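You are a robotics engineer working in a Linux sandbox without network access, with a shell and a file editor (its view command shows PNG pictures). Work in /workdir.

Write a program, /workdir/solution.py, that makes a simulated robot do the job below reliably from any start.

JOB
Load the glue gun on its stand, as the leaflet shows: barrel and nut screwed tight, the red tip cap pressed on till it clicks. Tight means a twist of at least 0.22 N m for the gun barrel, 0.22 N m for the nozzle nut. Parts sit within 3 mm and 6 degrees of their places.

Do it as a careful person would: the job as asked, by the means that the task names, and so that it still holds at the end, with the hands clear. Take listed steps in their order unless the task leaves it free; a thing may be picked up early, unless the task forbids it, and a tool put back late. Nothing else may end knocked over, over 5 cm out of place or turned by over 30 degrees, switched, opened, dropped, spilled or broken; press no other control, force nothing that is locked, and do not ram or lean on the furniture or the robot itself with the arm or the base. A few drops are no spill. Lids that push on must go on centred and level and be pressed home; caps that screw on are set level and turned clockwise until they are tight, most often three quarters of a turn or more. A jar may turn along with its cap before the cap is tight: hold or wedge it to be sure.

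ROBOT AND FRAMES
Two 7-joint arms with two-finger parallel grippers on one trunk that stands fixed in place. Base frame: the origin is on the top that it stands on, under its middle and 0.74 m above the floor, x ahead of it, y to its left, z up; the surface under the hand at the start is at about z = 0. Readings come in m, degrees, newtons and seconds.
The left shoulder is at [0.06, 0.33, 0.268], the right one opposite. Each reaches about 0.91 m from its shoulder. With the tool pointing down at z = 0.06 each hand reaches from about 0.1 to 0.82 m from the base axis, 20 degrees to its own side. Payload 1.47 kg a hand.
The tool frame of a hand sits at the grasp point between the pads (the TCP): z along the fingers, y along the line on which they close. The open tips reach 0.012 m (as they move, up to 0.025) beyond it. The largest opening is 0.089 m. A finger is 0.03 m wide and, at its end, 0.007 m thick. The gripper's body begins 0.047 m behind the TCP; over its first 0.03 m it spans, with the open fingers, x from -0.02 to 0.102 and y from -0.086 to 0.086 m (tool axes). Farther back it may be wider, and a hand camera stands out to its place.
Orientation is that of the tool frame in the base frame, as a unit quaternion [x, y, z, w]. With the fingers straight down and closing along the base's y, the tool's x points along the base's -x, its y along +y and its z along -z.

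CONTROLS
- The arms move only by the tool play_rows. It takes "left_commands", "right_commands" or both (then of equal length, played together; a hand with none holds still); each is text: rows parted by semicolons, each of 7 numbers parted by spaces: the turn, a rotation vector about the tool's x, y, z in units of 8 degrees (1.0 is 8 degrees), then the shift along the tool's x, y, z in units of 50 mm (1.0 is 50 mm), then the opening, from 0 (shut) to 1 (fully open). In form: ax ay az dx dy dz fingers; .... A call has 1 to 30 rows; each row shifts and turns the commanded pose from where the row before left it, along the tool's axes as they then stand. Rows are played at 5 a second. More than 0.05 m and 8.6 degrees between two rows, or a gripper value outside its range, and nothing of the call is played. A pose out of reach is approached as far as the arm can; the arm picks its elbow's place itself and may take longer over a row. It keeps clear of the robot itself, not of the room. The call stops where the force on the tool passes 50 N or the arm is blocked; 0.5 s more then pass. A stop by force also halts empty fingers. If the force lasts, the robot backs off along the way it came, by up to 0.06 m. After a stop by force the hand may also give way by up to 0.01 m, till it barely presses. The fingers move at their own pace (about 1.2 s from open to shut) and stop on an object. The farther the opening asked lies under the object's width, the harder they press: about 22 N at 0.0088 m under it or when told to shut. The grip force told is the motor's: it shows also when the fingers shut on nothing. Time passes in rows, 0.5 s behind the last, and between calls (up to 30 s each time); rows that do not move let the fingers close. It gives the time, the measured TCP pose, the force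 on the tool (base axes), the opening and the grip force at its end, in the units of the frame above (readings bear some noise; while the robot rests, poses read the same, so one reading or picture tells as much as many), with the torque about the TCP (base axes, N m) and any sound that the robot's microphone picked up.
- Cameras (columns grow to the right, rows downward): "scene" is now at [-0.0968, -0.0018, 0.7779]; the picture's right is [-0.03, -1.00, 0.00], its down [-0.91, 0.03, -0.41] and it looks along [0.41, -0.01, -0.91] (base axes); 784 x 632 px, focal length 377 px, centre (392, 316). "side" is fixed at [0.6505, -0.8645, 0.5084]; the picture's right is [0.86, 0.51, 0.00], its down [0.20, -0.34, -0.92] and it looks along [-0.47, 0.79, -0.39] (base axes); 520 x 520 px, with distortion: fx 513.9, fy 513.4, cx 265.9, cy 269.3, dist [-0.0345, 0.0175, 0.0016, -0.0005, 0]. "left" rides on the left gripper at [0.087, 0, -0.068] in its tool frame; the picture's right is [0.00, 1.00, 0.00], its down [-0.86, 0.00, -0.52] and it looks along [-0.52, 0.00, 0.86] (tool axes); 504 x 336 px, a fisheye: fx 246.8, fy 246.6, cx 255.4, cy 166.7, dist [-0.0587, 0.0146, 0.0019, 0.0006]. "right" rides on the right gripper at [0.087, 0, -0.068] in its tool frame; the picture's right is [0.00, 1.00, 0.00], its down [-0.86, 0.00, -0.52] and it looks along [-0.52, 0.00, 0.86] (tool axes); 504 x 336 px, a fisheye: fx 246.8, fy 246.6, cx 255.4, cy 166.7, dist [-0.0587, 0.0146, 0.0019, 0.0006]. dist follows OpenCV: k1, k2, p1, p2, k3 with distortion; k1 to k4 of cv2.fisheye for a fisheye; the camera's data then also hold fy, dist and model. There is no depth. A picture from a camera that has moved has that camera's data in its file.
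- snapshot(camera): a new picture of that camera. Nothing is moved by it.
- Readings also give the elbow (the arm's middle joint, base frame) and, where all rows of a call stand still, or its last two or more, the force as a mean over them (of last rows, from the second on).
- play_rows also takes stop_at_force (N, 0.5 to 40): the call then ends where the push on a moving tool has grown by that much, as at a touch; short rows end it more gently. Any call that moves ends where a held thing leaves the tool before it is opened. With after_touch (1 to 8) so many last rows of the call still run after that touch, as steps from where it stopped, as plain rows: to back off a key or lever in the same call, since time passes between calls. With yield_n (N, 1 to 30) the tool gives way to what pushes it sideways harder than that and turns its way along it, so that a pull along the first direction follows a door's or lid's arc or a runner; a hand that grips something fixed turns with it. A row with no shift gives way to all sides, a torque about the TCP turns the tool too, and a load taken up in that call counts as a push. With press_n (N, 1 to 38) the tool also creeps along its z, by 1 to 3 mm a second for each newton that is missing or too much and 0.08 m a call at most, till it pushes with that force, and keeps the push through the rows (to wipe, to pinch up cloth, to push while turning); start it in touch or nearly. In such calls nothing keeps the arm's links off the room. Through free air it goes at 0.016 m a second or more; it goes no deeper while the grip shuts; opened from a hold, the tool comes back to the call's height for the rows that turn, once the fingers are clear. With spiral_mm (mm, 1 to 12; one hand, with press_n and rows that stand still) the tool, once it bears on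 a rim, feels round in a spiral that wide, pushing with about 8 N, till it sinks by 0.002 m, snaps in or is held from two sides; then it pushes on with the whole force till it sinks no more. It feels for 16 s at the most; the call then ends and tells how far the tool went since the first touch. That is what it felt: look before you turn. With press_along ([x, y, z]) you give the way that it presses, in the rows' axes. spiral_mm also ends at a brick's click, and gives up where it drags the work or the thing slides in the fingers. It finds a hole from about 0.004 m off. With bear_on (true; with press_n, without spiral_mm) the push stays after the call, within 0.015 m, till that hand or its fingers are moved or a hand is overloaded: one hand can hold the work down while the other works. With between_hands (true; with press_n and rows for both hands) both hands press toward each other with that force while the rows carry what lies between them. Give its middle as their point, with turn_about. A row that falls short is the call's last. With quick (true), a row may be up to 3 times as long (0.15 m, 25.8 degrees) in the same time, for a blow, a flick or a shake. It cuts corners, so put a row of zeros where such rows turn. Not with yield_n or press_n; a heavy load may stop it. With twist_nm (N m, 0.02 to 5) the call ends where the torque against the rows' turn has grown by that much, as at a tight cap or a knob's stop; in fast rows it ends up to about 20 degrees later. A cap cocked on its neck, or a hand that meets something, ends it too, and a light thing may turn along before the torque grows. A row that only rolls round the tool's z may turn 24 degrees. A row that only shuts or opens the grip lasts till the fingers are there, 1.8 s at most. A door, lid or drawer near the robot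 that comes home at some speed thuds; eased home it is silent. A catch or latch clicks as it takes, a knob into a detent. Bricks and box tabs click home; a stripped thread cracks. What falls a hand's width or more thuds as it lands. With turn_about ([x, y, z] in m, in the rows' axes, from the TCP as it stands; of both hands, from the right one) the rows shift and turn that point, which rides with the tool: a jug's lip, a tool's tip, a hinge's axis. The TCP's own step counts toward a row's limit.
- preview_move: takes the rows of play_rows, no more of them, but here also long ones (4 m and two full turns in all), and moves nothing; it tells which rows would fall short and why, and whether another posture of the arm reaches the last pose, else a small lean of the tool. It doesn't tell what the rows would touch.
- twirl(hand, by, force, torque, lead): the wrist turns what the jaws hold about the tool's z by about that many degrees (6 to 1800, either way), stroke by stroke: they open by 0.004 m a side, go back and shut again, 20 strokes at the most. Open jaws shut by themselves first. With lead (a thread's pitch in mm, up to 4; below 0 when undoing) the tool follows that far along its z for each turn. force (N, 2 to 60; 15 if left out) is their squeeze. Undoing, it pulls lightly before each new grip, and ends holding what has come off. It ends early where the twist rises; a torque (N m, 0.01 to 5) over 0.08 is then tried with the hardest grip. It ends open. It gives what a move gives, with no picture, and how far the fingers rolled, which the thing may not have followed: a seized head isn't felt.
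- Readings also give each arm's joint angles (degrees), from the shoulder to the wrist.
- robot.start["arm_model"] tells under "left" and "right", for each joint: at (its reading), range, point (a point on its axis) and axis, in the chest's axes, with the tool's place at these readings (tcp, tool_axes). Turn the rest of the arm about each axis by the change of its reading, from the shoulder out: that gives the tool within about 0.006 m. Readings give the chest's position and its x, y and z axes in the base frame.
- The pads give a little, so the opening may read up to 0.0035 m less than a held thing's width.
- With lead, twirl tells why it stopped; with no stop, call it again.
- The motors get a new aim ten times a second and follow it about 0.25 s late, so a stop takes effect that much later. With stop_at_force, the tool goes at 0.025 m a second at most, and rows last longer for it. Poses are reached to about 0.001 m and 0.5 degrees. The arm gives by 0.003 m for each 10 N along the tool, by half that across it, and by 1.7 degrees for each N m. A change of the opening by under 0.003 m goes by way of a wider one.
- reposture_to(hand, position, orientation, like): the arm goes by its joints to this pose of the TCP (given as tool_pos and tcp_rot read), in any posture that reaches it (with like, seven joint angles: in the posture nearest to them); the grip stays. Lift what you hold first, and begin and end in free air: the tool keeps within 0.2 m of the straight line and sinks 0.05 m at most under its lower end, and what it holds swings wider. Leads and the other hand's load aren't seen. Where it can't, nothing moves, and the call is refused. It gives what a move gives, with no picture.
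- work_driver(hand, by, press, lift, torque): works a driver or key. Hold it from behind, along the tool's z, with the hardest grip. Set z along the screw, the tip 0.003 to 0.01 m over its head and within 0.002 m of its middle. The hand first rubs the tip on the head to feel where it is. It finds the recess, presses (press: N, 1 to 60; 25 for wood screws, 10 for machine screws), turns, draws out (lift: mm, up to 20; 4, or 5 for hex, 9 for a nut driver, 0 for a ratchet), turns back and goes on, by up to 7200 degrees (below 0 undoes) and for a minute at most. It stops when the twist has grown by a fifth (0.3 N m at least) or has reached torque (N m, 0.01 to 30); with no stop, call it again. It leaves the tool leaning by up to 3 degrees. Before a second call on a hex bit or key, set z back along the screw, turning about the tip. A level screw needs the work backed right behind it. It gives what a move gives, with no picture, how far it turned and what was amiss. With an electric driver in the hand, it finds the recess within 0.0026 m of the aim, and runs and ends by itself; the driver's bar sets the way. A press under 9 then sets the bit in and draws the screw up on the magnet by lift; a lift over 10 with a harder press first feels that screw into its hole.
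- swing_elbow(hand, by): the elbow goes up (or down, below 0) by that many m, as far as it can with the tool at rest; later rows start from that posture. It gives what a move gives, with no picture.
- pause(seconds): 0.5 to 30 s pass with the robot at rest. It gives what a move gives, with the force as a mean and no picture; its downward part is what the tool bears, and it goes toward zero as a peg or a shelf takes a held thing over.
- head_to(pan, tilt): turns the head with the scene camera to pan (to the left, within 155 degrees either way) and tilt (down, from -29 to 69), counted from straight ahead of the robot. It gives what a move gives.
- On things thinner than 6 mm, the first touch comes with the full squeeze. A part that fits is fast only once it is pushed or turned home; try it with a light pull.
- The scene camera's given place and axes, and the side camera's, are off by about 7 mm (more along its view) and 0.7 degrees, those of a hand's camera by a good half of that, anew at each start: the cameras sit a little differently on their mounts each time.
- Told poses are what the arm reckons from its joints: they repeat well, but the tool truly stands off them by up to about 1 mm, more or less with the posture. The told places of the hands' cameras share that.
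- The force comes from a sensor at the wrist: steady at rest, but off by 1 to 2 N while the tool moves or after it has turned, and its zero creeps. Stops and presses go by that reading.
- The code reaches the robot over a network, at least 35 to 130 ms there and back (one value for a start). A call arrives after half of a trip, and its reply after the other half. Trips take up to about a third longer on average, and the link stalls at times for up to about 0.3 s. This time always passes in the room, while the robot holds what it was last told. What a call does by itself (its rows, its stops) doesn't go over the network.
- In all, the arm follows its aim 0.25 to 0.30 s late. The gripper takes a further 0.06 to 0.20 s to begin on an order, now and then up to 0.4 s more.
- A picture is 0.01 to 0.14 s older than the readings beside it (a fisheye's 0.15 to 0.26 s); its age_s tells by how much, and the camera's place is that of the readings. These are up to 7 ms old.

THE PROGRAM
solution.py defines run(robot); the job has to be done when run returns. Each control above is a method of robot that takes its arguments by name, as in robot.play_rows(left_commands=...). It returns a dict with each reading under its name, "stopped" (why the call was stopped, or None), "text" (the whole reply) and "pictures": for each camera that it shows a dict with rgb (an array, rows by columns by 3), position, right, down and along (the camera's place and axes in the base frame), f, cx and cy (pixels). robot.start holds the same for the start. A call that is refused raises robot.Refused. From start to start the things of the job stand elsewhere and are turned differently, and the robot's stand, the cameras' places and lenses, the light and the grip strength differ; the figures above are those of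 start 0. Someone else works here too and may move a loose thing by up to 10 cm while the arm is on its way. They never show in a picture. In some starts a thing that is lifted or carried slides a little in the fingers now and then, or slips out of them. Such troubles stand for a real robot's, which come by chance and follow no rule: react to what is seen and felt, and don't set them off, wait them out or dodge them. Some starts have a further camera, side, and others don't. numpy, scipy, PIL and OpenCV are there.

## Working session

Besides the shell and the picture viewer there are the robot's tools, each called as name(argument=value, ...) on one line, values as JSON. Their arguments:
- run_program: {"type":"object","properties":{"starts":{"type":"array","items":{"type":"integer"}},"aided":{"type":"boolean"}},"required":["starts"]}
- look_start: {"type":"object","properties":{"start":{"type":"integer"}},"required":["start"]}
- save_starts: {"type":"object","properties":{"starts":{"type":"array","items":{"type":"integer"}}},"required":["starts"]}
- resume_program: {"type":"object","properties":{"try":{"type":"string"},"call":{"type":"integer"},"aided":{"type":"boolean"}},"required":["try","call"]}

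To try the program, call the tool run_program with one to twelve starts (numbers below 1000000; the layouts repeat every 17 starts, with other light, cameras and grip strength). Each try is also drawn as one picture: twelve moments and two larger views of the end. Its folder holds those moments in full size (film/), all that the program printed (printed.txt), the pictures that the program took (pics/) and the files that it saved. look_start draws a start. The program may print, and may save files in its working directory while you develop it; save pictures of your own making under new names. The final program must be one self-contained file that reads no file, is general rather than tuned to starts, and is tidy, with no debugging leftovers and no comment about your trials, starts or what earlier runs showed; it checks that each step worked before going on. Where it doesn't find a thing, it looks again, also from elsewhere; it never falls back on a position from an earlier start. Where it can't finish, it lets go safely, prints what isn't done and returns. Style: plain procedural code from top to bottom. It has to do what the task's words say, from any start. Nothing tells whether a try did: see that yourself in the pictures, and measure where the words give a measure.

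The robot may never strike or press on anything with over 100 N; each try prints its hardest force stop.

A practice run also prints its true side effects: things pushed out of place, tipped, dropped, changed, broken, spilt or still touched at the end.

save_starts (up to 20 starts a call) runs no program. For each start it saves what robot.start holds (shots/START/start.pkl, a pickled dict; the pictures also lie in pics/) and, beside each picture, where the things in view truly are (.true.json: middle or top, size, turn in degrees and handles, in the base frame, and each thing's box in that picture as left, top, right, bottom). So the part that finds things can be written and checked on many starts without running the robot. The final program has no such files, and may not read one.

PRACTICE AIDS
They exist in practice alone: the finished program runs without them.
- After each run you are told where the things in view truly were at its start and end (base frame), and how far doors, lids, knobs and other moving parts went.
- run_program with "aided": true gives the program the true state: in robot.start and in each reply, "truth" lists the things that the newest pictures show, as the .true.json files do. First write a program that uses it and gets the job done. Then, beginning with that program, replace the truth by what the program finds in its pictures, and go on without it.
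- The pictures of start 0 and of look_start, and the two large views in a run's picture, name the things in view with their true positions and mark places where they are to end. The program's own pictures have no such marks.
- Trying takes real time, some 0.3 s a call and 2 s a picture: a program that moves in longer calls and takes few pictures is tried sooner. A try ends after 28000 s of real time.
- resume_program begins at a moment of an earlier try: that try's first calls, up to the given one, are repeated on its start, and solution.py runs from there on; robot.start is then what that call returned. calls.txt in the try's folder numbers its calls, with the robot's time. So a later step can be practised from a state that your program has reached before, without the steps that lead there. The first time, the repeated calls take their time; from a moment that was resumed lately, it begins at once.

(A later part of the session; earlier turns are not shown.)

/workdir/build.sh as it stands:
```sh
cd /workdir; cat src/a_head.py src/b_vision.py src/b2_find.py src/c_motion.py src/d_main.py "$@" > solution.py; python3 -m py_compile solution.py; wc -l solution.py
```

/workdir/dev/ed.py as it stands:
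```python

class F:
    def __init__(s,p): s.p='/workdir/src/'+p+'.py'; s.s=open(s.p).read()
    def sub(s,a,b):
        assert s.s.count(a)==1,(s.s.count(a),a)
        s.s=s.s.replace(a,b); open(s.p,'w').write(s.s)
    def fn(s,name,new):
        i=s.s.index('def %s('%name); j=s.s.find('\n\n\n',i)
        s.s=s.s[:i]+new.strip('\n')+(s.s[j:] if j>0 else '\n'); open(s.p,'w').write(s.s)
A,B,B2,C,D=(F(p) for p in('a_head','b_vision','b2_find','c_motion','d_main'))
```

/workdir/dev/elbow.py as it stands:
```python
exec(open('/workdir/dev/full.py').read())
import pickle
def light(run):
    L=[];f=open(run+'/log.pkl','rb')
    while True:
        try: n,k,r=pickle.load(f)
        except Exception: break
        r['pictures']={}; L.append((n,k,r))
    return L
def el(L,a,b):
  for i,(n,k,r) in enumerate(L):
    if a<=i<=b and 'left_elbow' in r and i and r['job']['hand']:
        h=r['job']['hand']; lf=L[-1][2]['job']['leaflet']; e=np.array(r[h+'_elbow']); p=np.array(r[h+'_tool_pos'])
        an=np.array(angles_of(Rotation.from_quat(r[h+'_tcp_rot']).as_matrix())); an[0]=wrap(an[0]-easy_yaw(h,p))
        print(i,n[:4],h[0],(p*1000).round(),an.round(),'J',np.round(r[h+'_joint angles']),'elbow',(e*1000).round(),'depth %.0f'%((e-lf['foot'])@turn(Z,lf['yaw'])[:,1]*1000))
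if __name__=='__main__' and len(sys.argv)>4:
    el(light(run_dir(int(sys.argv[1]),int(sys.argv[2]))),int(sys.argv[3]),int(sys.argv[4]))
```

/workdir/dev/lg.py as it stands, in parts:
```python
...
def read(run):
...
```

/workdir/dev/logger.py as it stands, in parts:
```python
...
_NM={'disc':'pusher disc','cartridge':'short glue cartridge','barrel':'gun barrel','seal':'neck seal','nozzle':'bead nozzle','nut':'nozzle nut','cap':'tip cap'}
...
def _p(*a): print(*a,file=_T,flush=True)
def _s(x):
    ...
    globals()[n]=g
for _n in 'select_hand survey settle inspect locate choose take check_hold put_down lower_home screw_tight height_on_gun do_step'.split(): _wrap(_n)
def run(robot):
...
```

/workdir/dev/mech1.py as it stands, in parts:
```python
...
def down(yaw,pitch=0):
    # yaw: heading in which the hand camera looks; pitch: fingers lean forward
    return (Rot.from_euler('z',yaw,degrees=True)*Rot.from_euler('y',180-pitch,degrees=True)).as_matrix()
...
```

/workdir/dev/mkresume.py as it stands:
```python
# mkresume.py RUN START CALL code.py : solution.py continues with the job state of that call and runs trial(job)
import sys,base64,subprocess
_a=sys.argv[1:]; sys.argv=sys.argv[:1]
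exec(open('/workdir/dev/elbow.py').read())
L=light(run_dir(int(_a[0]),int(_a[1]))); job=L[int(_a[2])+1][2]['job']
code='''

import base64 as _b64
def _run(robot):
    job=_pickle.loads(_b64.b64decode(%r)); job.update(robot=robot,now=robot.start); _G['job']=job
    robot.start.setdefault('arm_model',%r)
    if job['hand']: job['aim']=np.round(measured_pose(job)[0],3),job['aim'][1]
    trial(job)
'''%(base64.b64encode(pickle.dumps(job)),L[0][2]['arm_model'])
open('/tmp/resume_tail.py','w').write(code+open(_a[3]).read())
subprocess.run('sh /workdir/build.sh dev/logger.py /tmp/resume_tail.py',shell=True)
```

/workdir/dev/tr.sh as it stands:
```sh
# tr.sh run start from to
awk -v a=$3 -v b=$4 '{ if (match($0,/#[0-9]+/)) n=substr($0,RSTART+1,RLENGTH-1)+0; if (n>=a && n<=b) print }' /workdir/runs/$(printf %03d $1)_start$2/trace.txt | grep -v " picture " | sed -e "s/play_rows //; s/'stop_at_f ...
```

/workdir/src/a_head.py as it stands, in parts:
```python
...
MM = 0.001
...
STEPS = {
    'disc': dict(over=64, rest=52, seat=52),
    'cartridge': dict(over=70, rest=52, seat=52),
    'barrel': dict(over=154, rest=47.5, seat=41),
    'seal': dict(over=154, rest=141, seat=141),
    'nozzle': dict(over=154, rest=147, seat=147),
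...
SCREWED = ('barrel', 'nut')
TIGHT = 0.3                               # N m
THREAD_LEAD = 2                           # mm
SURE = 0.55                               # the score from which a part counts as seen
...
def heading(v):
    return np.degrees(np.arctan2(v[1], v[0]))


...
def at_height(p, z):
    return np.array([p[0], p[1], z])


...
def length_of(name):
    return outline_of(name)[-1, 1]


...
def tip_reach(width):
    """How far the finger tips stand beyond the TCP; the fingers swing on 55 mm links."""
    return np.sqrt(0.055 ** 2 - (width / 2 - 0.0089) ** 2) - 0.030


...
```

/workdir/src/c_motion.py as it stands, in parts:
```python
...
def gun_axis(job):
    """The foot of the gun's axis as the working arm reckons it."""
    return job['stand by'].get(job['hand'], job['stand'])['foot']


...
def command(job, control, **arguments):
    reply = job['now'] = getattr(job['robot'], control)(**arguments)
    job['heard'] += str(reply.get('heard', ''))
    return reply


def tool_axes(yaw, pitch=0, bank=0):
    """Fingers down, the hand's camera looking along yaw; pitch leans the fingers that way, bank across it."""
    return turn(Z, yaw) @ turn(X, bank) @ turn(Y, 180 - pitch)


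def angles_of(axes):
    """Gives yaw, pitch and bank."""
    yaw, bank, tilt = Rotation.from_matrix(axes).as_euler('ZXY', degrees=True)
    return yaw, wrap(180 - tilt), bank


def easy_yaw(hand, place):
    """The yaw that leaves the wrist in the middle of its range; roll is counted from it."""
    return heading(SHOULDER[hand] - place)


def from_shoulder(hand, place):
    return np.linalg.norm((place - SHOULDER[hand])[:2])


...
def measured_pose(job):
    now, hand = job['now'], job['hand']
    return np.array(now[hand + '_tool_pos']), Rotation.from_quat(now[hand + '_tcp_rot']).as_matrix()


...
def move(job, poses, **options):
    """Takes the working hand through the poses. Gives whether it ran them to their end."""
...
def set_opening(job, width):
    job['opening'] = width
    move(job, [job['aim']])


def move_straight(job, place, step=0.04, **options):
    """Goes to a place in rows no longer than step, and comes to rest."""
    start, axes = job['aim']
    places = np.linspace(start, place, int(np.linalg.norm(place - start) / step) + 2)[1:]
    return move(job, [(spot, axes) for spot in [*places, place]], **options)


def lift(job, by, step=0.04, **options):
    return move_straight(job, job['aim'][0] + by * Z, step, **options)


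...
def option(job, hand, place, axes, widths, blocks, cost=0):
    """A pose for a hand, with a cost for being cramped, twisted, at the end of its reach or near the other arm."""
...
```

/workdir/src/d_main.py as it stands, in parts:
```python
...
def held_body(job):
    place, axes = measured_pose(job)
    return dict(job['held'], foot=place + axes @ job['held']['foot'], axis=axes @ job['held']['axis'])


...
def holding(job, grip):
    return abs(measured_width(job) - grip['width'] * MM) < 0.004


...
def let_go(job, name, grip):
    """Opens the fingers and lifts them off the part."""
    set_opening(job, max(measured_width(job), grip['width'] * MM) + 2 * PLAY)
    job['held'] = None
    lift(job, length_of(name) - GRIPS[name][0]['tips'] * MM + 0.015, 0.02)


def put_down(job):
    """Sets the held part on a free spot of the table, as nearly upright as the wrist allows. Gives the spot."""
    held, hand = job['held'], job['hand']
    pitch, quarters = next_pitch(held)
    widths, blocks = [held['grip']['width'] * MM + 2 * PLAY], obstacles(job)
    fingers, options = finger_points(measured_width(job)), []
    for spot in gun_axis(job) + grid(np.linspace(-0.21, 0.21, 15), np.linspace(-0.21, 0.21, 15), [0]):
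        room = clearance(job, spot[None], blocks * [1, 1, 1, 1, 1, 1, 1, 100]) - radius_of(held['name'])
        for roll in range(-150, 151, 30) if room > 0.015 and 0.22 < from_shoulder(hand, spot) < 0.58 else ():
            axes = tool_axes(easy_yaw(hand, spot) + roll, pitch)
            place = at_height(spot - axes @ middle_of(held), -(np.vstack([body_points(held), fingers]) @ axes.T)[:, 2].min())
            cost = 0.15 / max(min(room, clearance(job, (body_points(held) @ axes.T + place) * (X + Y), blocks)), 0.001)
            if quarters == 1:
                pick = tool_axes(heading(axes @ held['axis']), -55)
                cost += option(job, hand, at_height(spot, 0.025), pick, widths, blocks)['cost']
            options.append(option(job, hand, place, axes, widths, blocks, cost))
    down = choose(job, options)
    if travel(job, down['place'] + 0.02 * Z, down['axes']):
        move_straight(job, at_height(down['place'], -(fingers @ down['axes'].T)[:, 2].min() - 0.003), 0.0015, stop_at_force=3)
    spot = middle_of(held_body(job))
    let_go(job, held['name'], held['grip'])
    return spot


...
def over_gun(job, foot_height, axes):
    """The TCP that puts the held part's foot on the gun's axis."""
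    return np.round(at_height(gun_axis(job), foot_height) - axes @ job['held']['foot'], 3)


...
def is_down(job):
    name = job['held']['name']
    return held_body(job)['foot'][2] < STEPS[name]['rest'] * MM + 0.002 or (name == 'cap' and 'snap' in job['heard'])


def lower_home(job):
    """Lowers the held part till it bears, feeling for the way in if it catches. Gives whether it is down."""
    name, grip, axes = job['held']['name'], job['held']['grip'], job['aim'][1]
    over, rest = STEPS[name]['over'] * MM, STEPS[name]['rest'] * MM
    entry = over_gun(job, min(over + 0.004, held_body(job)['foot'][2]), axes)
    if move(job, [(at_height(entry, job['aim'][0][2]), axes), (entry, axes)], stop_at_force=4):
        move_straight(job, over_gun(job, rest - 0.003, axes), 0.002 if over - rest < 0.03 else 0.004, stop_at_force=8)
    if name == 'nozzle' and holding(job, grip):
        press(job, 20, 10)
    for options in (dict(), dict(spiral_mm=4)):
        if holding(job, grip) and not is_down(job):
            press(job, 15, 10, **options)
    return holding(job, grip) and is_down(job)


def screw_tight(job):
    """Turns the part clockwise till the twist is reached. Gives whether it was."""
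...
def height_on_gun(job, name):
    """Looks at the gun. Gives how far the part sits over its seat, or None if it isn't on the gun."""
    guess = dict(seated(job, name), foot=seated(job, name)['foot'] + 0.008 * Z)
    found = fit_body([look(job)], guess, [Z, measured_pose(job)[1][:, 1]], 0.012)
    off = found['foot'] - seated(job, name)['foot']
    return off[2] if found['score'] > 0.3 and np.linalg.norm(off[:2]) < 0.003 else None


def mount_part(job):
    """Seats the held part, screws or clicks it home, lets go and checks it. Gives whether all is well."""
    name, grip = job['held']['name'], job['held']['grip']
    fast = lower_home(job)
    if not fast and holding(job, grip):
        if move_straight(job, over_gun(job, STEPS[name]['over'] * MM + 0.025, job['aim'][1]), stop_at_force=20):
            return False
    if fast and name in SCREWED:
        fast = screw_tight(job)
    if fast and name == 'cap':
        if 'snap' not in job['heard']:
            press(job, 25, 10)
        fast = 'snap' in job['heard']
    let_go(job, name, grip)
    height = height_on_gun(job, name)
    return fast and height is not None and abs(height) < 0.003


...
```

```bash
cd /workdir && cat > /tmp/e.py <<'E'
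exec(open('dev/ed.py').read())
D.fn('lower_home','''
def lower_home(job):
    """Lowers the held part till it bears, feeling gently for the way in if it catches. Gives whether it is down."""
    name, grip, axes = job['held']['name'], job['held']['grip'], job['aim'][1]
    over, rest = STEPS[name]['over'] * MM, STEPS[name]['rest'] * MM
    entry, bottom = over_gun(job, min(over + 0.004, held_body(job)['foot'][2]), axes), over_gun(job, rest - 0.003, axes)[2]
    move(job, [(at_height(entry, job['aim'][0][2]), axes), (entry, axes), (entry, axes)], stop_at_force=TOUCH)
    for force in (TOUCH, TOUCH, TOUCH, 12):
        if holding(job, grip) and not is_down(job):
            move_straight(job, at_height(job['aim'][0], bottom), max((over - rest) / 27, 0.001), stop_at_force=force)
        if holding(job, grip) and not is_down(job):
            press(job, force, spiral_mm=4)
    return holding(job, grip) and is_down(job)
''')
D.fn('press','''
def press(job, force, **options):
    move(job, [job['aim']] * 10, press_n=force, **options)
''')
A.sub("THREAD_LEAD = 2 ","TOUCH = 3                                 # N\nTHREAD_LEAD = 2 ")
D.s=D.s.replace("stop_at_force=3)","stop_at_force=TOUCH)")
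D.fn('mount_part','''
def push_cap(job):
    """Presses the cap home with the shut finger tips, for when it slid through the grip without a click."""
    set_opening(job, 0)
    top = STEPS['cap']['seat'] * MM + length_of('cap') + tip_reach(0)
    move_straight(job, at_height(gun_axis(job), job['aim'][0][2]))
    move_straight(job, at_height(gun_axis(job), top), 0.002, stop_at_force=TOUCH)
    press(job, 30)
    lift(job, 0.01)
    set_opening(job, 0.04)


def mount_part(job):
    """Seats the held part, screws or clicks it home, lets go and checks it. Gives whether all is well."""
    name, grip = job['held']['name'], job['held']['grip']
    fast = lower_home(job)
    if not fast and holding(job, grip):
        if move_straight(job, over_gun(job, STEPS[name]['over'] * MM + 0.025, job['aim'][1]), stop_at_force=20):
            return False
    if fast and name in SCREWED:
        fast = screw_tight(job)
    if fast and name in ('nozzle', 'cap'):
        press(job, 20)
    let_go(job, name, grip)
    if fast and name == 'cap' and 'snap' not in job['heard']:
        push_cap(job)
        fast = 'snap' in job['heard']
    height = height_on_gun(job, name)
    return fast and height is not None and abs(height) < 0.003
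''')
E
python3 /tmp/e.py; cat > /tmp/h.py <<'E'

_mount=mount_part
def _st(job,tag,name):
    h=job['hand']; t={q['name']:q for q in job['now'].get('truth',[])}.get(_NM[name],{})
    _p('ST',name,tag,_s(measured_pose(job)[0]),job['now'][h+'_wrist_force'],job['now'][h+'_ft_torque'],t.get('centre'),'yaw',t.get('yaw'),'tilt',t.get('tilt'),'t=%.0f'%job['now']['time'],job['now'].get('heard',''),str(job['now']['stopped'])[:60])
def mount_part(job):
    name=job['held']['name']; h=job['hand']; f=job['stand by'][h]['foot'].copy(); grip=job['held']['grip']
    for off in ([1.5,1.5],[-2,0.5],[0.5,-2]):
        job['stand by'][h]['foot']=f+np.r_[off,0]*MM
        ok=lower_home(job); _st(job,'%s %s'%(off,ok),name)
        move_straight(job,at_height(job['aim'][0],over_gun(job,STEPS[name]['over']*MM+0.01,job['aim'][1])[2]),stop_at_force=15); _st(job,'up',name)
    job['stand by'][h]['foot']=f
    if name in SCREWED:
        lower_home(job)
        for tq in (0.1,0.15,0.22,0.26,0.3,0.3,0.35,0.4,0.5):
            for _ in range(3):
                r=command(job,'twirl',hand=h,by=900,force=20,torque=tq,lead=2); job['aim']=measured_pose(job)
                if r['stopped']: break
            _st(job,'twirl %g rolled %s'%(tq,r.get('fingers rolled')),name)
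        let_go(job,name,grip); return True
    if name=='cap':
        lower_home(job); let_go(job,name,grip); _st(job,'let go',name)
        set_opening(job,0)
        top = STEPS['cap']['seat'] * MM + length_of('cap') + tip_reach(0)
        move_straight(job, at_height(gun_axis(job), job['aim'][0][2]))
        move_straight(job, at_height(gun_axis(job), top), 0.002, stop_at_force=TOUCH); _st(job,'touch',name)
        for force in (5,7,9,11,13,15,17,20,30):
            press(job,force); _st(job,'press %g'%force,name)
        lift(job,0.01); set_opening(job,0.04); _p(height_on_gun(job,name)); return True
    return _mount(job)
E
sh build.sh dev/logger.py /tmp/h.py
```

```text
1413 solution.py
```

run_program(starts=[4,8], aided=true)

```text
start 4: the program ran to its end; ended at 430 s after 263 calls; force stops 0; side effects: none; picture: runs/015_start4/film.png
truly, at the start (base frame, m): pusher disc middle [0.169, -0.059, 0.009], turned -147.0 degrees; short glue cartridge middle [0.3, 0.029, 0.051], turned -105.0 degrees; neck seal middle [0.46, -0.18, 0.027], turned -45.0 degrees; bead nozzle middle [0.53, -0.168, 0.034], turned -32.0 degrees; gun barrel middle [0.155, 0.067, 0.05], turned -141.0 degrees; nozzle nut middle [0.403, -0.385, 0.015], turned -114.0 degrees; tip cap middle [0.405, -0.202, 0.01], turned -147.0 degrees; leaflet middle [0.52, 0.04, 0.133], turned -46.0 degrees
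truly, at the end (base frame, m): pusher disc middle [0.281, -0.325, 0.009], turned 160.0 degrees; short glue cartridge middle [0.3, 0.029, 0.051], turned -105.0 degrees; neck seal middle [0.46, -0.18, 0.027], turned -45.0 degrees; bead nozzle middle [0.53, -0.168, 0.034], turned -32.0 degrees; gun barrel middle [0.155, 0.067, 0.05], turned -141.0 degrees; nozzle nut middle [0.403, -0.385, 0.015], turned -114.0 degrees; tip cap middle [0.405, -0.202, 0.01], turned -147.0 degrees
Stopped: the disc won't go on. Not done: disc, cartridge, barrel, seal, nozzle, nut, cap.

start 8: the program ran to its end; ended at 991 s after 290 calls; force stops 0; side effects: none; picture: runs/015_start8/film.png
truly, at the start (base frame, m): pusher disc middle [0.378, 0.266, 0.009], turned 149.0 degrees; short glue cartridge middle [0.521, 0.369, 0.051], turned 13.0 degrees; neck seal middle [0.212, -0.056, 0.015], turned -128.0 degrees; bead nozzle middle [0.301, 0.256, 0.034], turned 31.0 degrees; gun barrel middle [0.509, 0.193, 0.05], turned -22.0 degrees; nozzle nut middle [0.374, 0.054, 0.015], turned -5.0 degrees; tip cap middle [0.392, 0.216, 0.01], turned -121.0 degrees; leaflet middle [0.603, 0.022, 0.133], turned -132.0 degrees
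truly, at the end (base frame, m): pusher disc middle [0.31, 0.143, 0.061], turned 53.0 degrees; short glue cartridge middle [0.31, 0.143, 0.103], turned -67.0 degrees; neck seal middle [0.31, 0.143, 0.144], turned 8.0 degrees; bead nozzle middle [0.31, 0.143, 0.181], turned -28.0 degrees; gun barrel middle [0.31, 0.143, 0.091], turned -88.0 degrees; nozzle nut middle [0.31, 0.143, 0.147], turned 141.0 degrees; tip cap middle [0.31, 0.142, 0.215], turned 162.0 degrees
The glue gun is loaded.
```

```bash
cd /workdir && sh dev/tr.sh 15 4 30 110 170 | grep -v settle | cut -c1-170 | head -60; grep "^ST" runs/015_start8/trace.txt | sed 's/stopped in row [0-9]* (left hand): //; s/the force on the tool chan.*/TOUCH/; s/the twist at the wrist rose//; s/0\.0/.0/g' | cut -c4-170
```

```text
#39 t=53 survey  ->
{[452.8 -24.6 0.0] yaw:-46 score:0.1186}
{[479.5 -199.6 0.0] yaw:-44.5 score:0.6444}
{left:{[281.7 -114.5 0.0] yaw:314.8} right:{[281.8 -114.5 0.0] yaw:315.1}}
{left:[-1.5 2.7 -4.8 -3.2 -2.0 -1.8] right:[-1.4 1.7 -3.6 -3.6 -3.5 0.3]}
{disc [169.1 -59.2 0.0] score:1.144}
{cap [405.7 -202.4 0.0] score:1.016}
{nut [403.3 -385.9 0.0] score:0.9446}
{seal [460.9 -181.1 24.0] score:0.909}
{cartridge [300.7 29.1 0.0] score:1.03}
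{barrel [155.9 67.3 0.0] score:0.7263}
{nozzle [530.4 -168.3 0.0] score:0.607} cpu 14
#40 t=53 choose  -> <right [169.0 -59.0 26.0] roll 62 pitch 0 bank 0 cost 1.7 room 19 w34 p7>
#44 t=66 choose  -> <right [169.0 -59.0 26.0] roll 62 pitch 0 bank 0 cost 1.7 room 19 w34 p7>
    #48 t=74 {sf: 5} [168.6 -57.9 26.3] F [-0.1, 0.3, 0.0] w 0.0476 0.1
#50 t=75 take  disc -> True | held {disc [-0.6 -0.0 26.4] axis:[-2.8 0.0 -1000.0] score:1.357}
#51 t=75 choose  -> <right [282.0 -114.0 78.0] roll -0 pitch 0 bank 0 cost 1.2 room 24 >
    #52 t=78 {} [225.4 -85.7 106.7] F [-0.3, 0.0, -0.3] w 0.0 20.0  10 (right hand): the held thing left the tool; the commanded pose is now th   
#58 t=87 inspect  disc [225.4 -85.7 106.7] -> True {disc [207.8 -88.2 17.1] axis:[-798.6 601.8 0.0] score:0.9456}
#59 t=87 choose  -> <right [188.0 -73.0 31.0] roll 79 pitch 25 bank -0 cost 16.5 room 5 w34 p7>
#63 t=94 choose  -> <right [188.0 -73.0 31.0] roll 79 pitch 25 bank -0 cost 16.7 room 4 w34 p7>
    #67 t=104 {sf: 5} [187.7 -74.1 31.1] F [-0.1, 0.0, -0.1] w 0.048 0.1
#69 t=105 take  disc -> True | held {disc [-17.0 0.0 23.5] axis:[906.4 0.0 -422.4] score:1.194}
    #70 right SHORT: row 13 (row 13: joint 7 at its end ; short by 0.019 m and 0.0 degrees
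#71 t=105 choose  -> <right [275.0 -337.0 25.0] roll 63 pitch -65 bank 0 cost 8.3 room 5 >
    #74 t=119 {sf: 3} [275.1 -338.0 24.9] F [0.0, -0.2, 0.8] w 0.0343 24.2  17 (right hand): TOUCH
#76 t=121 put_down  -> [281.8 -325.7 8.0]
    #77 right SHORT: row 12 (row 12: the arm would meet the robot's body; short by 0.017 m and 0.0 degrees
    #79 t=123 swing_elbow {'hand': 'right', 'by': 0.1} [275.0 -337.8 53.8] F [-0.1, 0.2, 0.0] w 0.0484 0.0
    #83 t=131 swing_elbow {'hand': 'right', 'by': 0.1} [281.3 -326.2 159.6] F [-0.1, 0.3, 0.0] w 0.0885 0.1 None   OUT OF REACH
#85 t=134 inspect  disc [281.8 -325.7 8.0] -> True {disc [281.9 -325.8 0.0] score:1.208}
#86 t=134 choose  -> <right [282.0 -326.0 28.0] roll 19 pitch 12 bank 0 cost 8.8 room 51 w34 p7>
#90 t=144 choose  -> <right [282.0 -325.0 28.0] roll 19 pitch 12 bank 0 cost 8.8 room 51 w34 p7>
    #94 t=152 {sf: 5} [282.9 -325.5 28.5] F [0.1, 0.1, -0.1] w 0.0484 0.1
#96 t=154 take  disc -> True | held {disc [5.8 0.0 27.9] axis:[-205.6 -0.0 -978.6] score:1.332}
#97 t=154 choose  -> <right [282.0 -325.0 29.0] roll 30 pitch 12 bank 0 cost 2.2 room 45 >
    #99 t=160 {sf: 3} [282.6 -324.2 28.2] F [0.0, 0.2, 0.4] w 0.0339 23.9  17 (right hand): TOUCH
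#101 t=163 put_down  -> [282.4 -324.1 8.2]
#107 t=171 inspect  disc [282.4 -324.1 8.2] -> True {disc [282.0 -325.0 0.0] score:1.217}
#108 t=171 choose  -> <right [282.0 -325.0 28.0] roll 19 pitch 12 bank 0 cost 8.8 room 51 w34 p7>
disc [1.5, 1.5] True [310.7 142.7 78.3] [-0.3, 0.1, 0.6] [.01, -.01, -.01] [0.31, 0.143, .061] yaw 52.0 tilt 0 t=91  it sank and bears again, or i
disc up [310.6 142.8 100.3] [0.1, -0.1, -0.5] [.02, .02, .0] [0.31, 0.143, .083] yaw 52.0 tilt 0 t=93  None
disc [-2, 0.5] True [310.8 142.4 78.1] [-0.3, 0.3, 0.5] [-.02, -.02, .0] [0.31, 0.143, .061] yaw 52.0 tilt 1 t=103  it sank and bears again, or i
disc up [310.7 142.1 100.4] [-0.1, .0, -0.2] [.0, -.01, -.01] [0.31, 0.143, .083] yaw 52.0 tilt 1 t=105  None
disc [0.5, -2] True [310.2 142.3 78.1] [-0.3, 0.2, 0.7] [.02, -.05, .0] [0.309, 0.143, .061] yaw 52.0 tilt 0 t=113  it sank and bears again, or i
disc up [310.4 142.1 100.2] [.0, .0, -0.3] [.0, .01, .0] [0.31, 0.143, .083] yaw 52.0 tilt 0 t=115  None
cartridge [1.5, 1.5] True [311.0 143.2 122.1] [-0.2, 0.1, 0.3] [-.02, -.01, .0] [0.311, 0.143, 0.103] yaw -63.0 tilt 0 t=153  TOUCH
cartridge up [311.0 144.0 150.1] [0.2, 0.1, -1.3] [-.02, .03, -.01] [0.311, 0.144, 0.131] yaw -63.0 tilt 0 t=155  None
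cartridge [-2, 0.5] True [308.9 142.5 122.1] [0.5, -0.2, 0.3] [-.04, -.05, -.01] [0.309, 0.143, 0.103] yaw -64.0 tilt 0 t=162  TOUCH
cartridge up [307.7 142.6 150.3] [0.1, .0, -0.9] [.0, .01, .0] [0.307, 0.143, 0.131] yaw -63.0 tilt 0 t=164  None
cartridge [0.5, -2] True [310.5 142.2 122.1] [-0.5, 0.4, 0.6] [-.03, -.03, .0] [0.31, 0.142, 0.103] yaw -63.0 tilt 0 t=172  it sank and bears again, or i
cartridge up [310.6 142.0 150.5] [0.2, -0.1, -1.0] [.01, .03, -.01] [0.31, 0.142, 0.132] yaw -63.0 tilt 0 t=174  None
barrel [1.5, 1.5] True [309.7 142.7 128.9] [0.7, -0.4, 0.9] [.01, .04, .0] [0.31, 0.143, .097] yaw -7.0 tilt 0 t=217  it sank and bears again, or i
barrel up [309.6 142.9 129.0] [0.4, .0, -0.8] [-.07, -.02, .0] [0.309, 0.143, .097] yaw -7.0 tilt 0 t=218  TOUCH
barrel [-2, 0.5] True [309.3 142.9 128.9] [0.3, -0.1, -0.7] [-.01, -.02, -.01] [0.309, 0.143, .097] yaw -7.0 tilt 0 t=220  TOUCH
barrel up [308.6 143.0 246.0] [.0, .0, -1.3] [.0, -.01, .0] [0.309, 0.143, 0.215] yaw -7.0 tilt 0 t=225  None
barrel [0.5, -2] True [31.0 143.0 129.0] [0.1, 0.1, 0.6] [.0, .0, .05] [0.31, 0.143, .097] yaw -7.0 tilt 0 t=238  it sank and bears again, or i
barrel up [309.9 143.0 128.8] [0.7, -0.6, -1.5] [-.05, -.08, .0] [0.31, 0.143, .097] yaw -7.0 tilt 0 t=239  TOUCH
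barrel twirl 0.1 rolled 155.0 [309.5 142.7 123.1] [0.6, -1.6, 0.2] [0.25, .03, .05] [0.31, 0.143, .091] yaw -7.0 tilt 0 t=319   to the torque asked for
barrel twirl 0.15 rolled 1.0 [309.6 142.8 123.2] [0.6, -1.7, 0.3] [0.27, .04, .05] [0.31, 0.143, .091] yaw -73.0 tilt 0 t=331   to the torque asked for
barrel twirl 0.22 rolled 2.0 [309.6 142.9 123.1] [0.7, -1.8, -0.1] [0.29, .05, .05] [0.31, 0.143, .091] yaw -8.0 tilt 0 t=343   to the torque asked for
barrel twirl 0.26 rolled 1.0 [309.5 142.8 123.1] [0.7, -1.8, .0] [0.29, .06, .05] [0.31, 0.143, .091] yaw -83.0 tilt 0 t=356   to the torque asked for
barrel twirl 0.3 rolled 2.0 [310.2 143.0 123.1] [0.7, -1.7, 0.1] [0.28, .04, .05] [0.31, 0.143, .091] yaw -86.0 tilt 0 t=367   to the torque asked for
barrel twirl 0.3 rolled .0 [310.3 143.0 123.2] [0.8, -1.6, 0.2] [0.26, .06, .05] [0.31, 0.143, .091] yaw -87.0 tilt 0 t=379   to the torque asked for
barrel twirl 0.35 rolled 1.0 [31.0 142.9 123.1] [0.8, -1.6, 0.1] [0.27, .06, .06] [0.31, 0.143, .091] yaw -88.0 tilt 0 t=391   to the torque asked for
barrel twirl 0.4 rolled 1.0 [310.5 143.1 123.0] [1.0, -1.7, 0.2] [0.28, .08, .05] [0.31, 0.143, .091] yaw -88.0 tilt 0 t=403   to the torque asked for
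barrel twirl 0.5 rolled .0 [310.5 143.1 122.9] [0.7, -1.7, 0.1] [0.26, .03, .06] [0.31, 0.143, .091] yaw -88.0 tilt 0 t=415   to the torque asked for
seal [1.5, 1.5] True [303.2 148.1 166.7] [0.4, -0.1, 0.9] [-.03, .02, .0] [0.31, 0.143, 0.144] yaw -35.0 tilt 0 t=461  it sank and bears again, or i
seal up [303.0 148.2 19.0] [-0.2, -0.2, -0.2] [.03, -.02, .0] [0.31, 0.143, 0.168] yaw -35.0 tilt 0 t=462  None
seal [-2, 0.5] True [302.0 148.2 166.6] [0.5, -0.3, 0.9] [.0, -.02, -.01] [0.309, 0.143, 0.144] yaw -35.0 tilt 0 t=470  it sank and bears again, or i
seal up [301.8 148.4 189.9] [.0, .0, -0.6] [.0, -.01, -.01] [0.308, 0.143, 0.168] yaw -35.0 tilt 0 t=471  None
seal [0.5, -2] True [302.7 147.0 166.7] [-0.2, 0.8, 0.8] [-.02, -.01, .0] [0.309, 0.142, 0.144] yaw -35.0 tilt 0 t=482  it sank and bears again, or i
seal up [302.7 146.8 190.1] [-0.3, -0.1, .0] [.02, -.04, .0] [0.309, 0.142, 0.168] yaw -35.0 tilt 0 t=484  None
nozzle [1.5, 1.5] True [310.8 142.6 189.8] [-0.3, 0.3, 0.1] [-.03, .02, .0] [0.311, 0.143, 0.181] yaw 34.0 tilt 0 t=522  it sank and bears again, or i
nozzle up [310.4 143.0 206.7] [.0, -0.2, .0] [.03, -.01, -.01] [0.311, 0.143, 0.198] yaw 34.0 tilt 0 t=523  None
nozzle [-2, 0.5] True [308.6 143.8 189.7] [0.5, -0.6, 0.7] [.0, -.03, -.01] [0.309, 0.144, 0.181] yaw 34.0 tilt 0 t=528  TOUCH
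nozzle up [307.8 143.4 206.6] [-0.1, 0.2, -0.3] [-.02, -.01, .01] [0.308, 0.143, 0.198] yaw 34.0 tilt 0 t=529  None
nozzle [0.5, -2] True [309.5 142.7 189.7] [-0.3, -0.2, 0.4] [-.01, .0, .0] [0.31, 0.143, 0.181] yaw 34.0 tilt 1 t=551  None
nozzle up [31.0 142.2 207.0] [.0, 0.4, 0.1] [-.06, -.01, .0] [0.31, 0.142, 0.199] yaw 34.0 tilt 1 t=552  None
nut [1.5, 1.5] True [311.6 143.7 171.3] [-0.2, 0.4, 0.8] [-.04, .03, .0] [0.311, 0.144, 0.156] yaw 18.0 tilt 0 t=591  it sank and bears again, or i
nut up [311.3 144.2 255.4] [.0, 0.1, -0.4] [-.01, .0, .0] [0.31, 0.145, 0.24] yaw 18.0 tilt 0 t=596  None
nut [-2, 0.5] True [31.0 142.4 170.5] [0.5, 0.2, 0.7] [-.05, -.08, .01] [0.309, 0.143, 0.155] yaw 18.0 tilt 0 t=604  TOUCH
nut up [309.0 143.5 255.5] [-0.2, .0, -0.3] [.0, -.04, .0] [0.308, 0.144, 0.24] yaw 18.0 tilt 0 t=608  None
nut [0.5, -2] True [310.4 142.2 168.7] [0.8, -0.3, 0.4] [.03, .0, .0] [0.309, 0.143, 0.153] yaw 18.0 tilt 0 t=622  it sank and bears again, or i
nut up [310.2 142.5 255.2] [-0.2, .0, -0.4] [.0, -.03, -.01] [0.309, 0.143, 0.24] yaw 18.0 tilt 0 t=626  None
nut twirl 0.1 rolled 86.0 [309.1 143.0 168.7] [1.0, -2.7, -0.2] [0.43, .06, 0.11] [0.31, 0.143, 0.147] yaw 168.0 tilt 0 t=787   to the torque asked for
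nut twirl 0.15 rolled 1.0 [309.2 143.2 168.9] [-0.1, -0.2, -0.3] [.03, -.03, .01] [0.31, 0.143, 0.147] yaw 163.0 tilt 0 t=808   to the torque asked for
nut twirl 0.22 rolled 1.0 [309.2 143.2 168.8] [-0.2, -0.2, -0.2] [.04, -.03, .0] [0.31, 0.143, 0.147] yaw 158.0 tilt 0 t=820   to the torque asked for
nut twirl 0.26 rolled 1.0 [309.3 143.2 168.7] [-0.3, -0.2, -0.1] [.04, -.05, .01] [0.31, 0.143, 0.147] yaw 155.0 tilt 0 t=832   to the torque asked for
nut twirl 0.3 rolled 1.0 [309.4 143.1 168.7] [-0.1, .0, .0] [.01, -.02, .0] [0.31, 0.143, 0.147] yaw 152.0 tilt 0 t=845   to the torque asked for
nut twirl 0.3 rolled 1.0 [309.4 143.0 168.7] [-0.4, -0.1, -0.1] [.02, -.07, .01] [0.31, 0.143, 0.147] yaw 149.0 tilt 0 t=857   to the torque asked for
nut twirl 0.35 rolled 1.0 [309.4 143.1 168.7] [-0.1, -0.1, -0.2] [.03, -.02, .01] [0.31, 0.143, 0.147] yaw 147.0 tilt 0 t=870   to the torque asked for
nut twirl 0.4 rolled 1.0 [309.3 143.6 168.6] [-0.2, -0.2, .0] [.04, -.04, .01] [0.31, 0.143, 0.147] yaw 142.0 tilt 0 t=882   to the torque asked for
nut twirl 0.5 rolled .0 [309.4 143.2 168.6] [.0, -0.2, -0.1] [.04, -.01, .02] [0.31, 0.143, 0.147] yaw 141.0 tilt 0 t=895   to the torque asked for
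cap [1.5, 1.5] True [309.6 143.4 231.6] [-0.4, 0.3, 1.0] [-.02, .05, -.01] [0.31, 0.143, 0.215] yaw 162.0 tilt 0 t=930  it sank and bears again, or i
cap up [309.6 142.6 251.3] [-0.1, -0.2, -0.2] [.03, .0, .0] [0.31, 0.142, 0.234] yaw 162.0 tilt 0 t=931  None
cap [-2, 0.5] True [308.8 143.1 231.6] [.0, 0.2, 1.3] [.0, .02, .01] [0.309, 0.143, 0.215] yaw 162.0 tilt 0 t=938  it sank and bears again, or i
cap up [309.1 143.0 251.8] [.0, .0, -0.3] [.0, .01, .0] [0.309, 0.142, 0.235] yaw 162.0 tilt 0 t=940  None
cap [0.5, -2] True [309.0 142.9 231.6] [-0.2, -0.3, 0.7] [.06, .0, .01] [0.309, 0.143, 0.215] yaw 162.0 tilt 0 t=947  it sank and bears again, or i
cap up [308.8 143.3 251.8] [.0, 0.2, .0] [-.04, .0, .0] [0.309, 0.143, 0.235] yaw 162.0 tilt 0 t=949  None
cap let go [309.0 143.0 262.6] [.0, 0.2, -0.2] [-.04, -.01, -.01] [0.31, 0.142, 0.215] yaw 162.0 tilt 0 t=956  None
cap touch [310.3 143.4 249.1] [-0.5, 0.3, 0.8] [.02, -.04, .0] [0.31, 0.142, 0.215] yaw 162.0 tilt 0 t=961  TOUCH
cap press 5 [310.5 143.2 249.0] [-2.3, 2.0, 6.3] [.03, .05, -.01] [0.31, 0.142, 0.215] yaw 162.0 tilt 0 t=963  None
cap press 7 [310.5 143.2 249.0] [-2.5, 2.2, 6.4] [.03, .07, .0] [0.31, 0.142, 0.215] yaw 162.0 tilt 0 t=966  None
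cap press 9 [310.6 143.2 249.0] [-3.5, 2.9, 8.2] [.04, .06, .0] [0.31, 0.142, 0.215] yaw 162.0 tilt 1 t=968  None
cap press 11 [310.7 143.1 248.9] [-4.7, 3.9, 12.0] [.09, 0.13, -.01] [0.31, 0.142, 0.215] yaw 162.0 tilt 1 t=971  None
cap press 13 [310.7 143.1 248.9] [-5.0, 4.1, 12.3] [.09, 0.13, -.01] [0.31, 0.142, 0.215] yaw 162.0 tilt 1 t=974  None
cap press 15 [310.8 143.1 248.9] [-5.8, 4.7, 14.4] [0.1, 0.15, -.01] [0.31, 0.142, 0.215] yaw 162.0 tilt 1 t=976  None
cap press 17 [310.8 142.9 248.7] [-6.7, 5.2, 16.3] [0.14, 0.17, -.01] [0.31, 0.142, 0.215] yaw 162.0 tilt 1 t=979  None
cap press 20 [310.8 142.9 248.6] [-8.0, 6.2, 19.9] [0.19, 0.21, -.01] [0.31, 0.142, 0.215] yaw 162.0 tilt 1 t=981  None
cap press 30 [310.8 142.8 248.5] [-9.1, 7.7, 28.7] [0.25, 0.23, -.01] [0.31, 0.142, 0.215] yaw 162.0 tilt 1 t=984  None
```

```bash
cd /workdir && grep -n "lower_home\|twirl {" runs/015_start8/trace.txt | cut -c1-60 | sed -n '9,16p;32,38p;46,52p'; cat > /tmp/t.py <<'E'
def _st(job,tag,name):
    h=job['hand']; t={q['name']:q for q in job['now'].get('truth',[])}.get(_NM[name],{})
    print(tag,_s(measured_pose(job)[0]),job['now'][h+'_wrist_force'],t.get('centre'),'tilt',t.get('tilt'),job['now'].get('heard',''))
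def trial(job):
    for force in (5,7,9,11,13,15,17,20,25):
        press(job,force); _st(job,'press %g'%force,'cap')
        if 'snap' in job['heard']: break
E
sh dev/tr.sh 15 8 262 275 140
```

```text
109:#115 t=217 lower_home  -> True  cpu 0
114:#117 t=220 lower_home  -> True  cpu 0
121:#121 t=238 lower_home  -> True  cpu 0
126:#123 t=240 lower_home  -> True  cpu 0
127:    #124 t=294 twirl {'hand': 'left', 'by': 900, 'force'
128:    #125 t=319 twirl {'hand': 'left', 'by': 900, 'force'
130:    #126 t=331 twirl {'hand': 'left', 'by': 900, 'force'
132:    #127 t=343 twirl {'hand': 'left', 'by': 900, 'force'
243:#223 t=604 lower_home  -> True  cpu 0
250:#227 t=622 lower_home  -> True  cpu 0
256:#230 t=634 lower_home  -> True  cpu 0
257:    #231 t=706 twirl {'hand': 'left', 'by': 900, 'force'
258:    #232 t=771 twirl {'hand': 'left', 'by': 900, 'force'
259:    #233 t=787 twirl {'hand': 'left', 'by': 900, 'force'
261:    #234 t=808 twirl {'hand': 'left', 'by': 900, 'force'
291:#260 t=930 lower_home  -> True  cpu 0
298:#264 t=938 lower_home  -> True  cpu 0
305:#268 t=947 lower_home  -> True  cpu 0
311:#271 t=954 lower_home  -> True  cpu 0
    #262 t=932 {sf: 3} [306.6 144.5 246.5] F [0.0, 0.1, -0.1] w 0.0135 26.7
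    #263 t=935 {sf: 3} [307.7 143.7 240.1] F [1.1, -0.4, 0.9] w 0.0135 27.5  9 (left hand): TOUCH
    #264 t=938 {'press_n': 3, 'spiral_mm': 4} [308.8 143.1 231.6] F [0.0, 0.2, 1.3] w 0.0135 26.9  10 (left hand): it sank and bears again, 
#264 t=938 lower_home  -> True
ST cap [-2, 0.5] True [308.8 143.1 231.6] [0.0, 0.2, 1.3] [0.0, 0.02, 0.01] [0.309, 0.143, 0.215] yaw 162.0 tilt 0 t=938   10 (left hand): i
    #265 t=940 {sf: 15} [309.1 143.0 251.8] F [0.0, 0.0, -0.3] w 0.0135 27.4
ST cap up [309.1 143.0 251.8] [0.0, 0.0, -0.3] [0.0, 0.01, 0.0] [0.309, 0.142, 0.235] yaw 162.0 tilt 0 t=940 
    #266 t=941 {sf: 3} [310.2 140.7 245.6] F [-0.2, 0.3, 0.0] w 0.0135 26.4
    #267 t=943 {sf: 3} [310.1 140.9 241.1] F [-0.4, 0.7, 1.0] w 0.0135 27.5  7 (left hand): TOUCH
    #268 t=947 {'press_n': 3, 'spiral_mm': 4} [309.0 142.9 231.6] F [-0.2, -0.3, 0.7] w 0.0135 27.0  10 (left hand): it sank and bears again
#268 t=947 lower_home  -> True
ST cap [0.5, -2] True [309.0 142.9 231.6] [-0.2, -0.3, 0.7] [0.06, 0.0, 0.01] [0.309, 0.143, 0.215] yaw 162.0 tilt 0 t=947   10 (left hand):
    #269 t=949 {sf: 15} [308.8 143.3 251.8] F [0.0, 0.2, 0.0] w 0.0135 27.3
ST cap up [308.8 143.3 251.8] [0.0, 0.2, 0.0] [-0.04, 0.0, 0.0] [0.309, 0.143, 0.235] yaw 162.0 tilt 0 t=949 
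    #270 t=950 {sf: 3} [308.7 143.0 245.9] F [0.2, -0.3, 0.1] w 0.0135 27.0
    #271 t=954 {sf: 3} [309.4 142.8 231.6] F [-0.3, 0.3, 0.7] w 0.0135 27.1  16 (left hand): TOUCH
#271 t=954 lower_home  -> True
    #272 t=955 {} [309.4 142.8 231.5] F [-0.1, 0.2, 0.1] w 0.0281 0.2 None HEARD snap  
ST cap let go [309.0 143.0 262.6] [0.0, 0.2, -0.2] [-0.04, -0.01, -0.01] [0.31, 0.142, 0.215] yaw 162.0 tilt 0 t=956 
```

```bash
cd /workdir && cat > /tmp/a.py <<'E'
exec(open('/workdir/dev/elbow.py').read())
for run in ('015_start8','013_start2','012_start28'):
  L=light('runs/'+run)
  for i,(n,k,r) in enumerate(L):
    if r.get('heard'):
        T={t['name']:t for t in r['truth']}
        print(run,i,n,r['job']['step'],list(k)[1:],[l for l in r['text'].split('\n') if 'heard' in l],T.get('tip cap'))
E
OMP_NUM_THREADS=1 python3 /tmp/a.py; OMP_NUM_THREADS=1 python3 dev/mkresume.py 15 8 271 /tmp/t.py
```

```text
015_start8 272 play_rows cap [] ['heard: snap'] {'name': 'tip cap', 'centre': [0.31, 0.142, 0.215], 'size': [0.014, 0.014, 0.02], 'yaw': 162.0, 'tilt': 0, 'foot_top_z': [0.205, 0.225]}
013_start2 203 play_rows cap ['press_n'] ['heard: snap'] {'name': 'tip cap', 'centre': [0.282, -0.115, 0.213], 'size': [0.014, 0.014, 0.02], 'yaw': -120.0, 'tilt': 0, 'foot_top_z': [0.203, 0.223]}
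012_start28 110 play_rows barrel [] ['heard: thud'] {'name': 'tip cap', 'centre': [0.353, -0.27, 0.01], 'size': [0.014, 0.014, 0.02], 'yaw': -149.0, 'tilt': 0, 'foot_top_z': [0.0, 0.02]}
012_start28 269 play_rows nut [] ['heard: thud, thud'] {'name': 'tip cap', 'centre': [0.353, -0.27, 0.01], 'size': [0.014, 0.014, 0.02], 'yaw': -149.0, 'tilt': 0, 'foot_top_z': [0.0, 0.02]}
012_start28 346 play_rows cap ['press_n'] ['heard: snap'] {'name': 'tip cap', 'centre': [0.282, -0.114, 0.213], 'size': [0.014, 0.014, 0.02], 'yaw': -88.0, 'tilt': 0, 'foot_top_z': [0.203, 0.223]}
1398 solution.py
```

resume_program(try="015_start8", call=271, aided=true)

```text
start 8: the program ran to its end; ended at 957 s after 1 calls; force stops 0; side effects: none; picture: runs/016_start8/film.png
truly, at the start (base frame, m): pusher disc middle [0.378, 0.266, 0.009], turned 149.0 degrees; short glue cartridge middle [0.521, 0.369, 0.051], turned 13.0 degrees; neck seal middle [0.212, -0.056, 0.015], turned -128.0 degrees; bead nozzle middle [0.301, 0.256, 0.034], turned 31.0 degrees; gun barrel middle [0.509, 0.193, 0.05], turned -22.0 degrees; nozzle nut middle [0.374, 0.054, 0.015], turned -5.0 degrees; tip cap middle [0.392, 0.216, 0.01], turned -121.0 degrees; leaflet middle [0.603, 0.022, 0.133], turned -132.0 degrees
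truly, at the end (base frame, m): pusher disc middle [0.31, 0.143, 0.061], turned 53.0 degrees; short glue cartridge middle [0.31, 0.143, 0.103], turned -67.0 degrees; neck seal middle [0.31, 0.143, 0.144], turned 8.0 degrees; bead nozzle middle [0.31, 0.143, 0.181], turned -28.0 degrees; gun barrel middle [0.31, 0.143, 0.091], turned -88.0 degrees; nozzle nut middle [0.31, 0.143, 0.147], turned 141.0 degrees; tip cap middle [0.31, 0.142, 0.215], turned 162.0 degrees; leaflet middle [0.603, 0.022, 0.133], turned -132.0 degrees
press 5 [309.0 142.9 212.6] [-0.2, 0.1, 0.3] [0.31, 0.142, 0.215] tilt 0 snap
```

```bash
cd /workdir && sed -i "s/job=L\[int(_a\[2\])+1\]\[2\]\['job'\]/job=dict(L[int(_a[2])+1][2]['job'],opening=L[int(_a[2])][2]['job']['opening'])/" dev/mkresume.py && cat > /tmp/t.py <<'E'
def _st(job,tag,name):
    h=job['hand']; t={q['name']:q for q in job['now'].get('truth',[])}.get(_NM[name],{})
    print(tag,_s(measured_pose(job)[0]),job['now'][h+'_wrist_force'],t.get('centre'),'tilt',t.get('tilt'),job['now'].get('heard',''))
def trial(job):
    command(job,'pause',seconds=2); _st(job,'pause','cap')
    for force in (2,3,5,7,9,11,13,15,17,20,25):
        press(job,force); _st(job,'press %g'%force,'cap')
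    lift(job,0.01,0.001,stop_at_force=8); _st(job,'pull','cap')
    lift(job,0.01,0.001,stop_at_force=5); _st(job,'pull','cap')
E
OMP_NUM_THREADS=1 python3 dev/mkresume.py 15 8 271 /tmp/t.py
```

```text
1400 solution.py
```

resume_program(try="015_start8", call=271, aided=true)

```text
start 8: the program ran to its end; ended at 986 s after 14 calls; force stops 0; side effects: gn tip is still touched; picture: runs/017_start8/film.png
truly, at the start (base frame, m): pusher disc middle [0.378, 0.266, 0.009], turned 149.0 degrees; short glue cartridge middle [0.521, 0.369, 0.051], turned 13.0 degrees; neck seal middle [0.212, -0.056, 0.015], turned -128.0 degrees; bead nozzle middle [0.301, 0.256, 0.034], turned 31.0 degrees; gun barrel middle [0.509, 0.193, 0.05], turned -22.0 degrees; nozzle nut middle [0.374, 0.054, 0.015], turned -5.0 degrees; tip cap middle [0.392, 0.216, 0.01], turned -121.0 degrees; leaflet middle [0.603, 0.022, 0.133], turned -132.0 degrees
truly, at the end (base frame, m): short glue cartridge middle [0.31, 0.143, 0.103], turned -67.0 degrees; bead nozzle middle [0.31, 0.143, 0.181], turned -28.0 degrees; gun barrel middle [0.31, 0.143, 0.091], turned -88.0 degrees; nozzle nut middle [0.31, 0.143, 0.147], turned 141.0 degrees; tip cap middle [0.31, 0.143, 0.213], turned 162.0 degrees; leaflet middle [0.603, 0.022, 0.133], turned -132.0 degrees
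pause [309.6 142.9 231.6] [-0.3, 0.3, 0.4] [0.31, 0.142, 0.215] tilt 0 
press 2 [309.6 142.9 231.5] [-0.3, 0.4, 2.6] [0.31, 0.142, 0.215] tilt 0 
press 3 [309.7 142.9 231.5] [-0.6, 0.6, 3.1] [0.31, 0.142, 0.215] tilt 0 
press 5 [309.4 142.7 231.5] [0.1, 1.6, 4.5] [0.31, 0.142, 0.214] tilt 0 
press 7 [309.8 142.8 231.4] [-2.2, 2.2, 7.1] [0.31, 0.142, 0.214] tilt 0 
press 9 [309.4 143.0 230.4] [-3.0, 2.5, 8.8] [0.31, 0.143, 0.213] tilt 0 snap
press 11 [309.4 143.0 230.3] [-3.9, 3.1, 11.1] [0.31, 0.143, 0.213] tilt 0 
press 13 [309.5 143.0 230.3] [-4.8, 3.8, 13.1] [0.31, 0.143, 0.213] tilt 0 
press 15 [309.5 142.9 230.4] [-5.8, 4.4, 14.9] [0.31, 0.143, 0.213] tilt 0 
press 17 [309.5 142.9 230.3] [-6.7, 5.0, 16.9] [0.31, 0.143, 0.213] tilt 0 
press 20 [309.6 142.8 229.9] [-5.1, 6.3, 18.5] [0.31, 0.143, 0.213] tilt 0 
press 25 [310.5 142.1 226.8] [-7.2, 6.2, 24.6] [0.31, 0.143, 0.213] tilt 0 
pull [310.4 142.3 226.9] [0.3, -0.2, 0.4] [0.31, 0.143, 0.213] tilt 0 
pull [310.2 142.4 226.9] [3.7, -1.9, -1.2] [0.31, 0.143, 0.213] tilt 0
```

```bash
cd /workdir && cat > /tmp/e.py <<'E'
exec(open('dev/ed.py').read())
i=D.s.index('def push_cap'); j=D.s.index('def mount_part'); D.s=D.s[:i]+D.s[j:]
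D.sub("""        press(job, 20)
    let_go(job, name, grip)
    if fast and name == 'cap' and 'snap' not in job['heard']:
        push_cap(job)
        fast = 'snap' in job['heard']
""","""        press(job, 15)
    if fast and name == 'cap' and 'snap' not in job['heard']:
        press(job, 30)
        fast = 'snap' in job['heard']
    let_go(job, name, grip)
""")
D.sub("""            if quarters == 1:
                pick = tool_axes(heading(axes @ held['axis']), -55)
                cost += option(job, hand, at_height(spot, 0.025), pick, widths, blocks)['cost']
""","""            pick = tool_axes(heading(axes @ held['axis']), -55) if quarters == 1 else tool_axes(easy_yaw(hand, spot) + roll)
            cost += 2 * option(job, hand, at_height(spot, 0.025), pick, widths, blocks)['cost']
""")
D.sub("0.22 < from_shoulder(hand, spot) < 0.58","0.26 < from_shoulder(hand, spot) < 0.58")
E
python3 /tmp/e.py; cat > /tmp/t.py <<'E'
def _st(job,tag,name):
    h=job['hand']; t={q['name']:q for q in job['now'].get('truth',[])}.get(_NM[name],{})
    print(tag,'hand yaw %.1f'%angles_of(measured_pose(job)[1])[0],'Tz',job['now'][h+'_ft_torque'][2],'yaw',t.get('yaw'),job['now'].get('heard',''),str(job['now']['stopped'])[-30:])
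def trial(job):
    name=job['held']['name']; h=job['hand']
    print(screw_tight(job)); _st(job,'tight',name)
    set_opening(job,0); _st(job,'shut',name)
    for k in range(10):
        command(job,'play_rows',**{h+'_commands':'0 0 0.09 0 0 0 0'+'; 0 0 0 0 0 0 0'*3}); _st(job,'step',name)
    for tq in (0.4,0.6,0.8,1.2,2):
        r=command(job,'twirl',hand=h,by=120,force=20,torque=tq,lead=2); _st(job,'twirl %g %s'%(tq,r.get('fingers rolled')),name)
E
OMP_NUM_THREADS=1 python3 dev/mkresume.py 15 8 123 /tmp/t.py
```

```text
1390 solution.py
```

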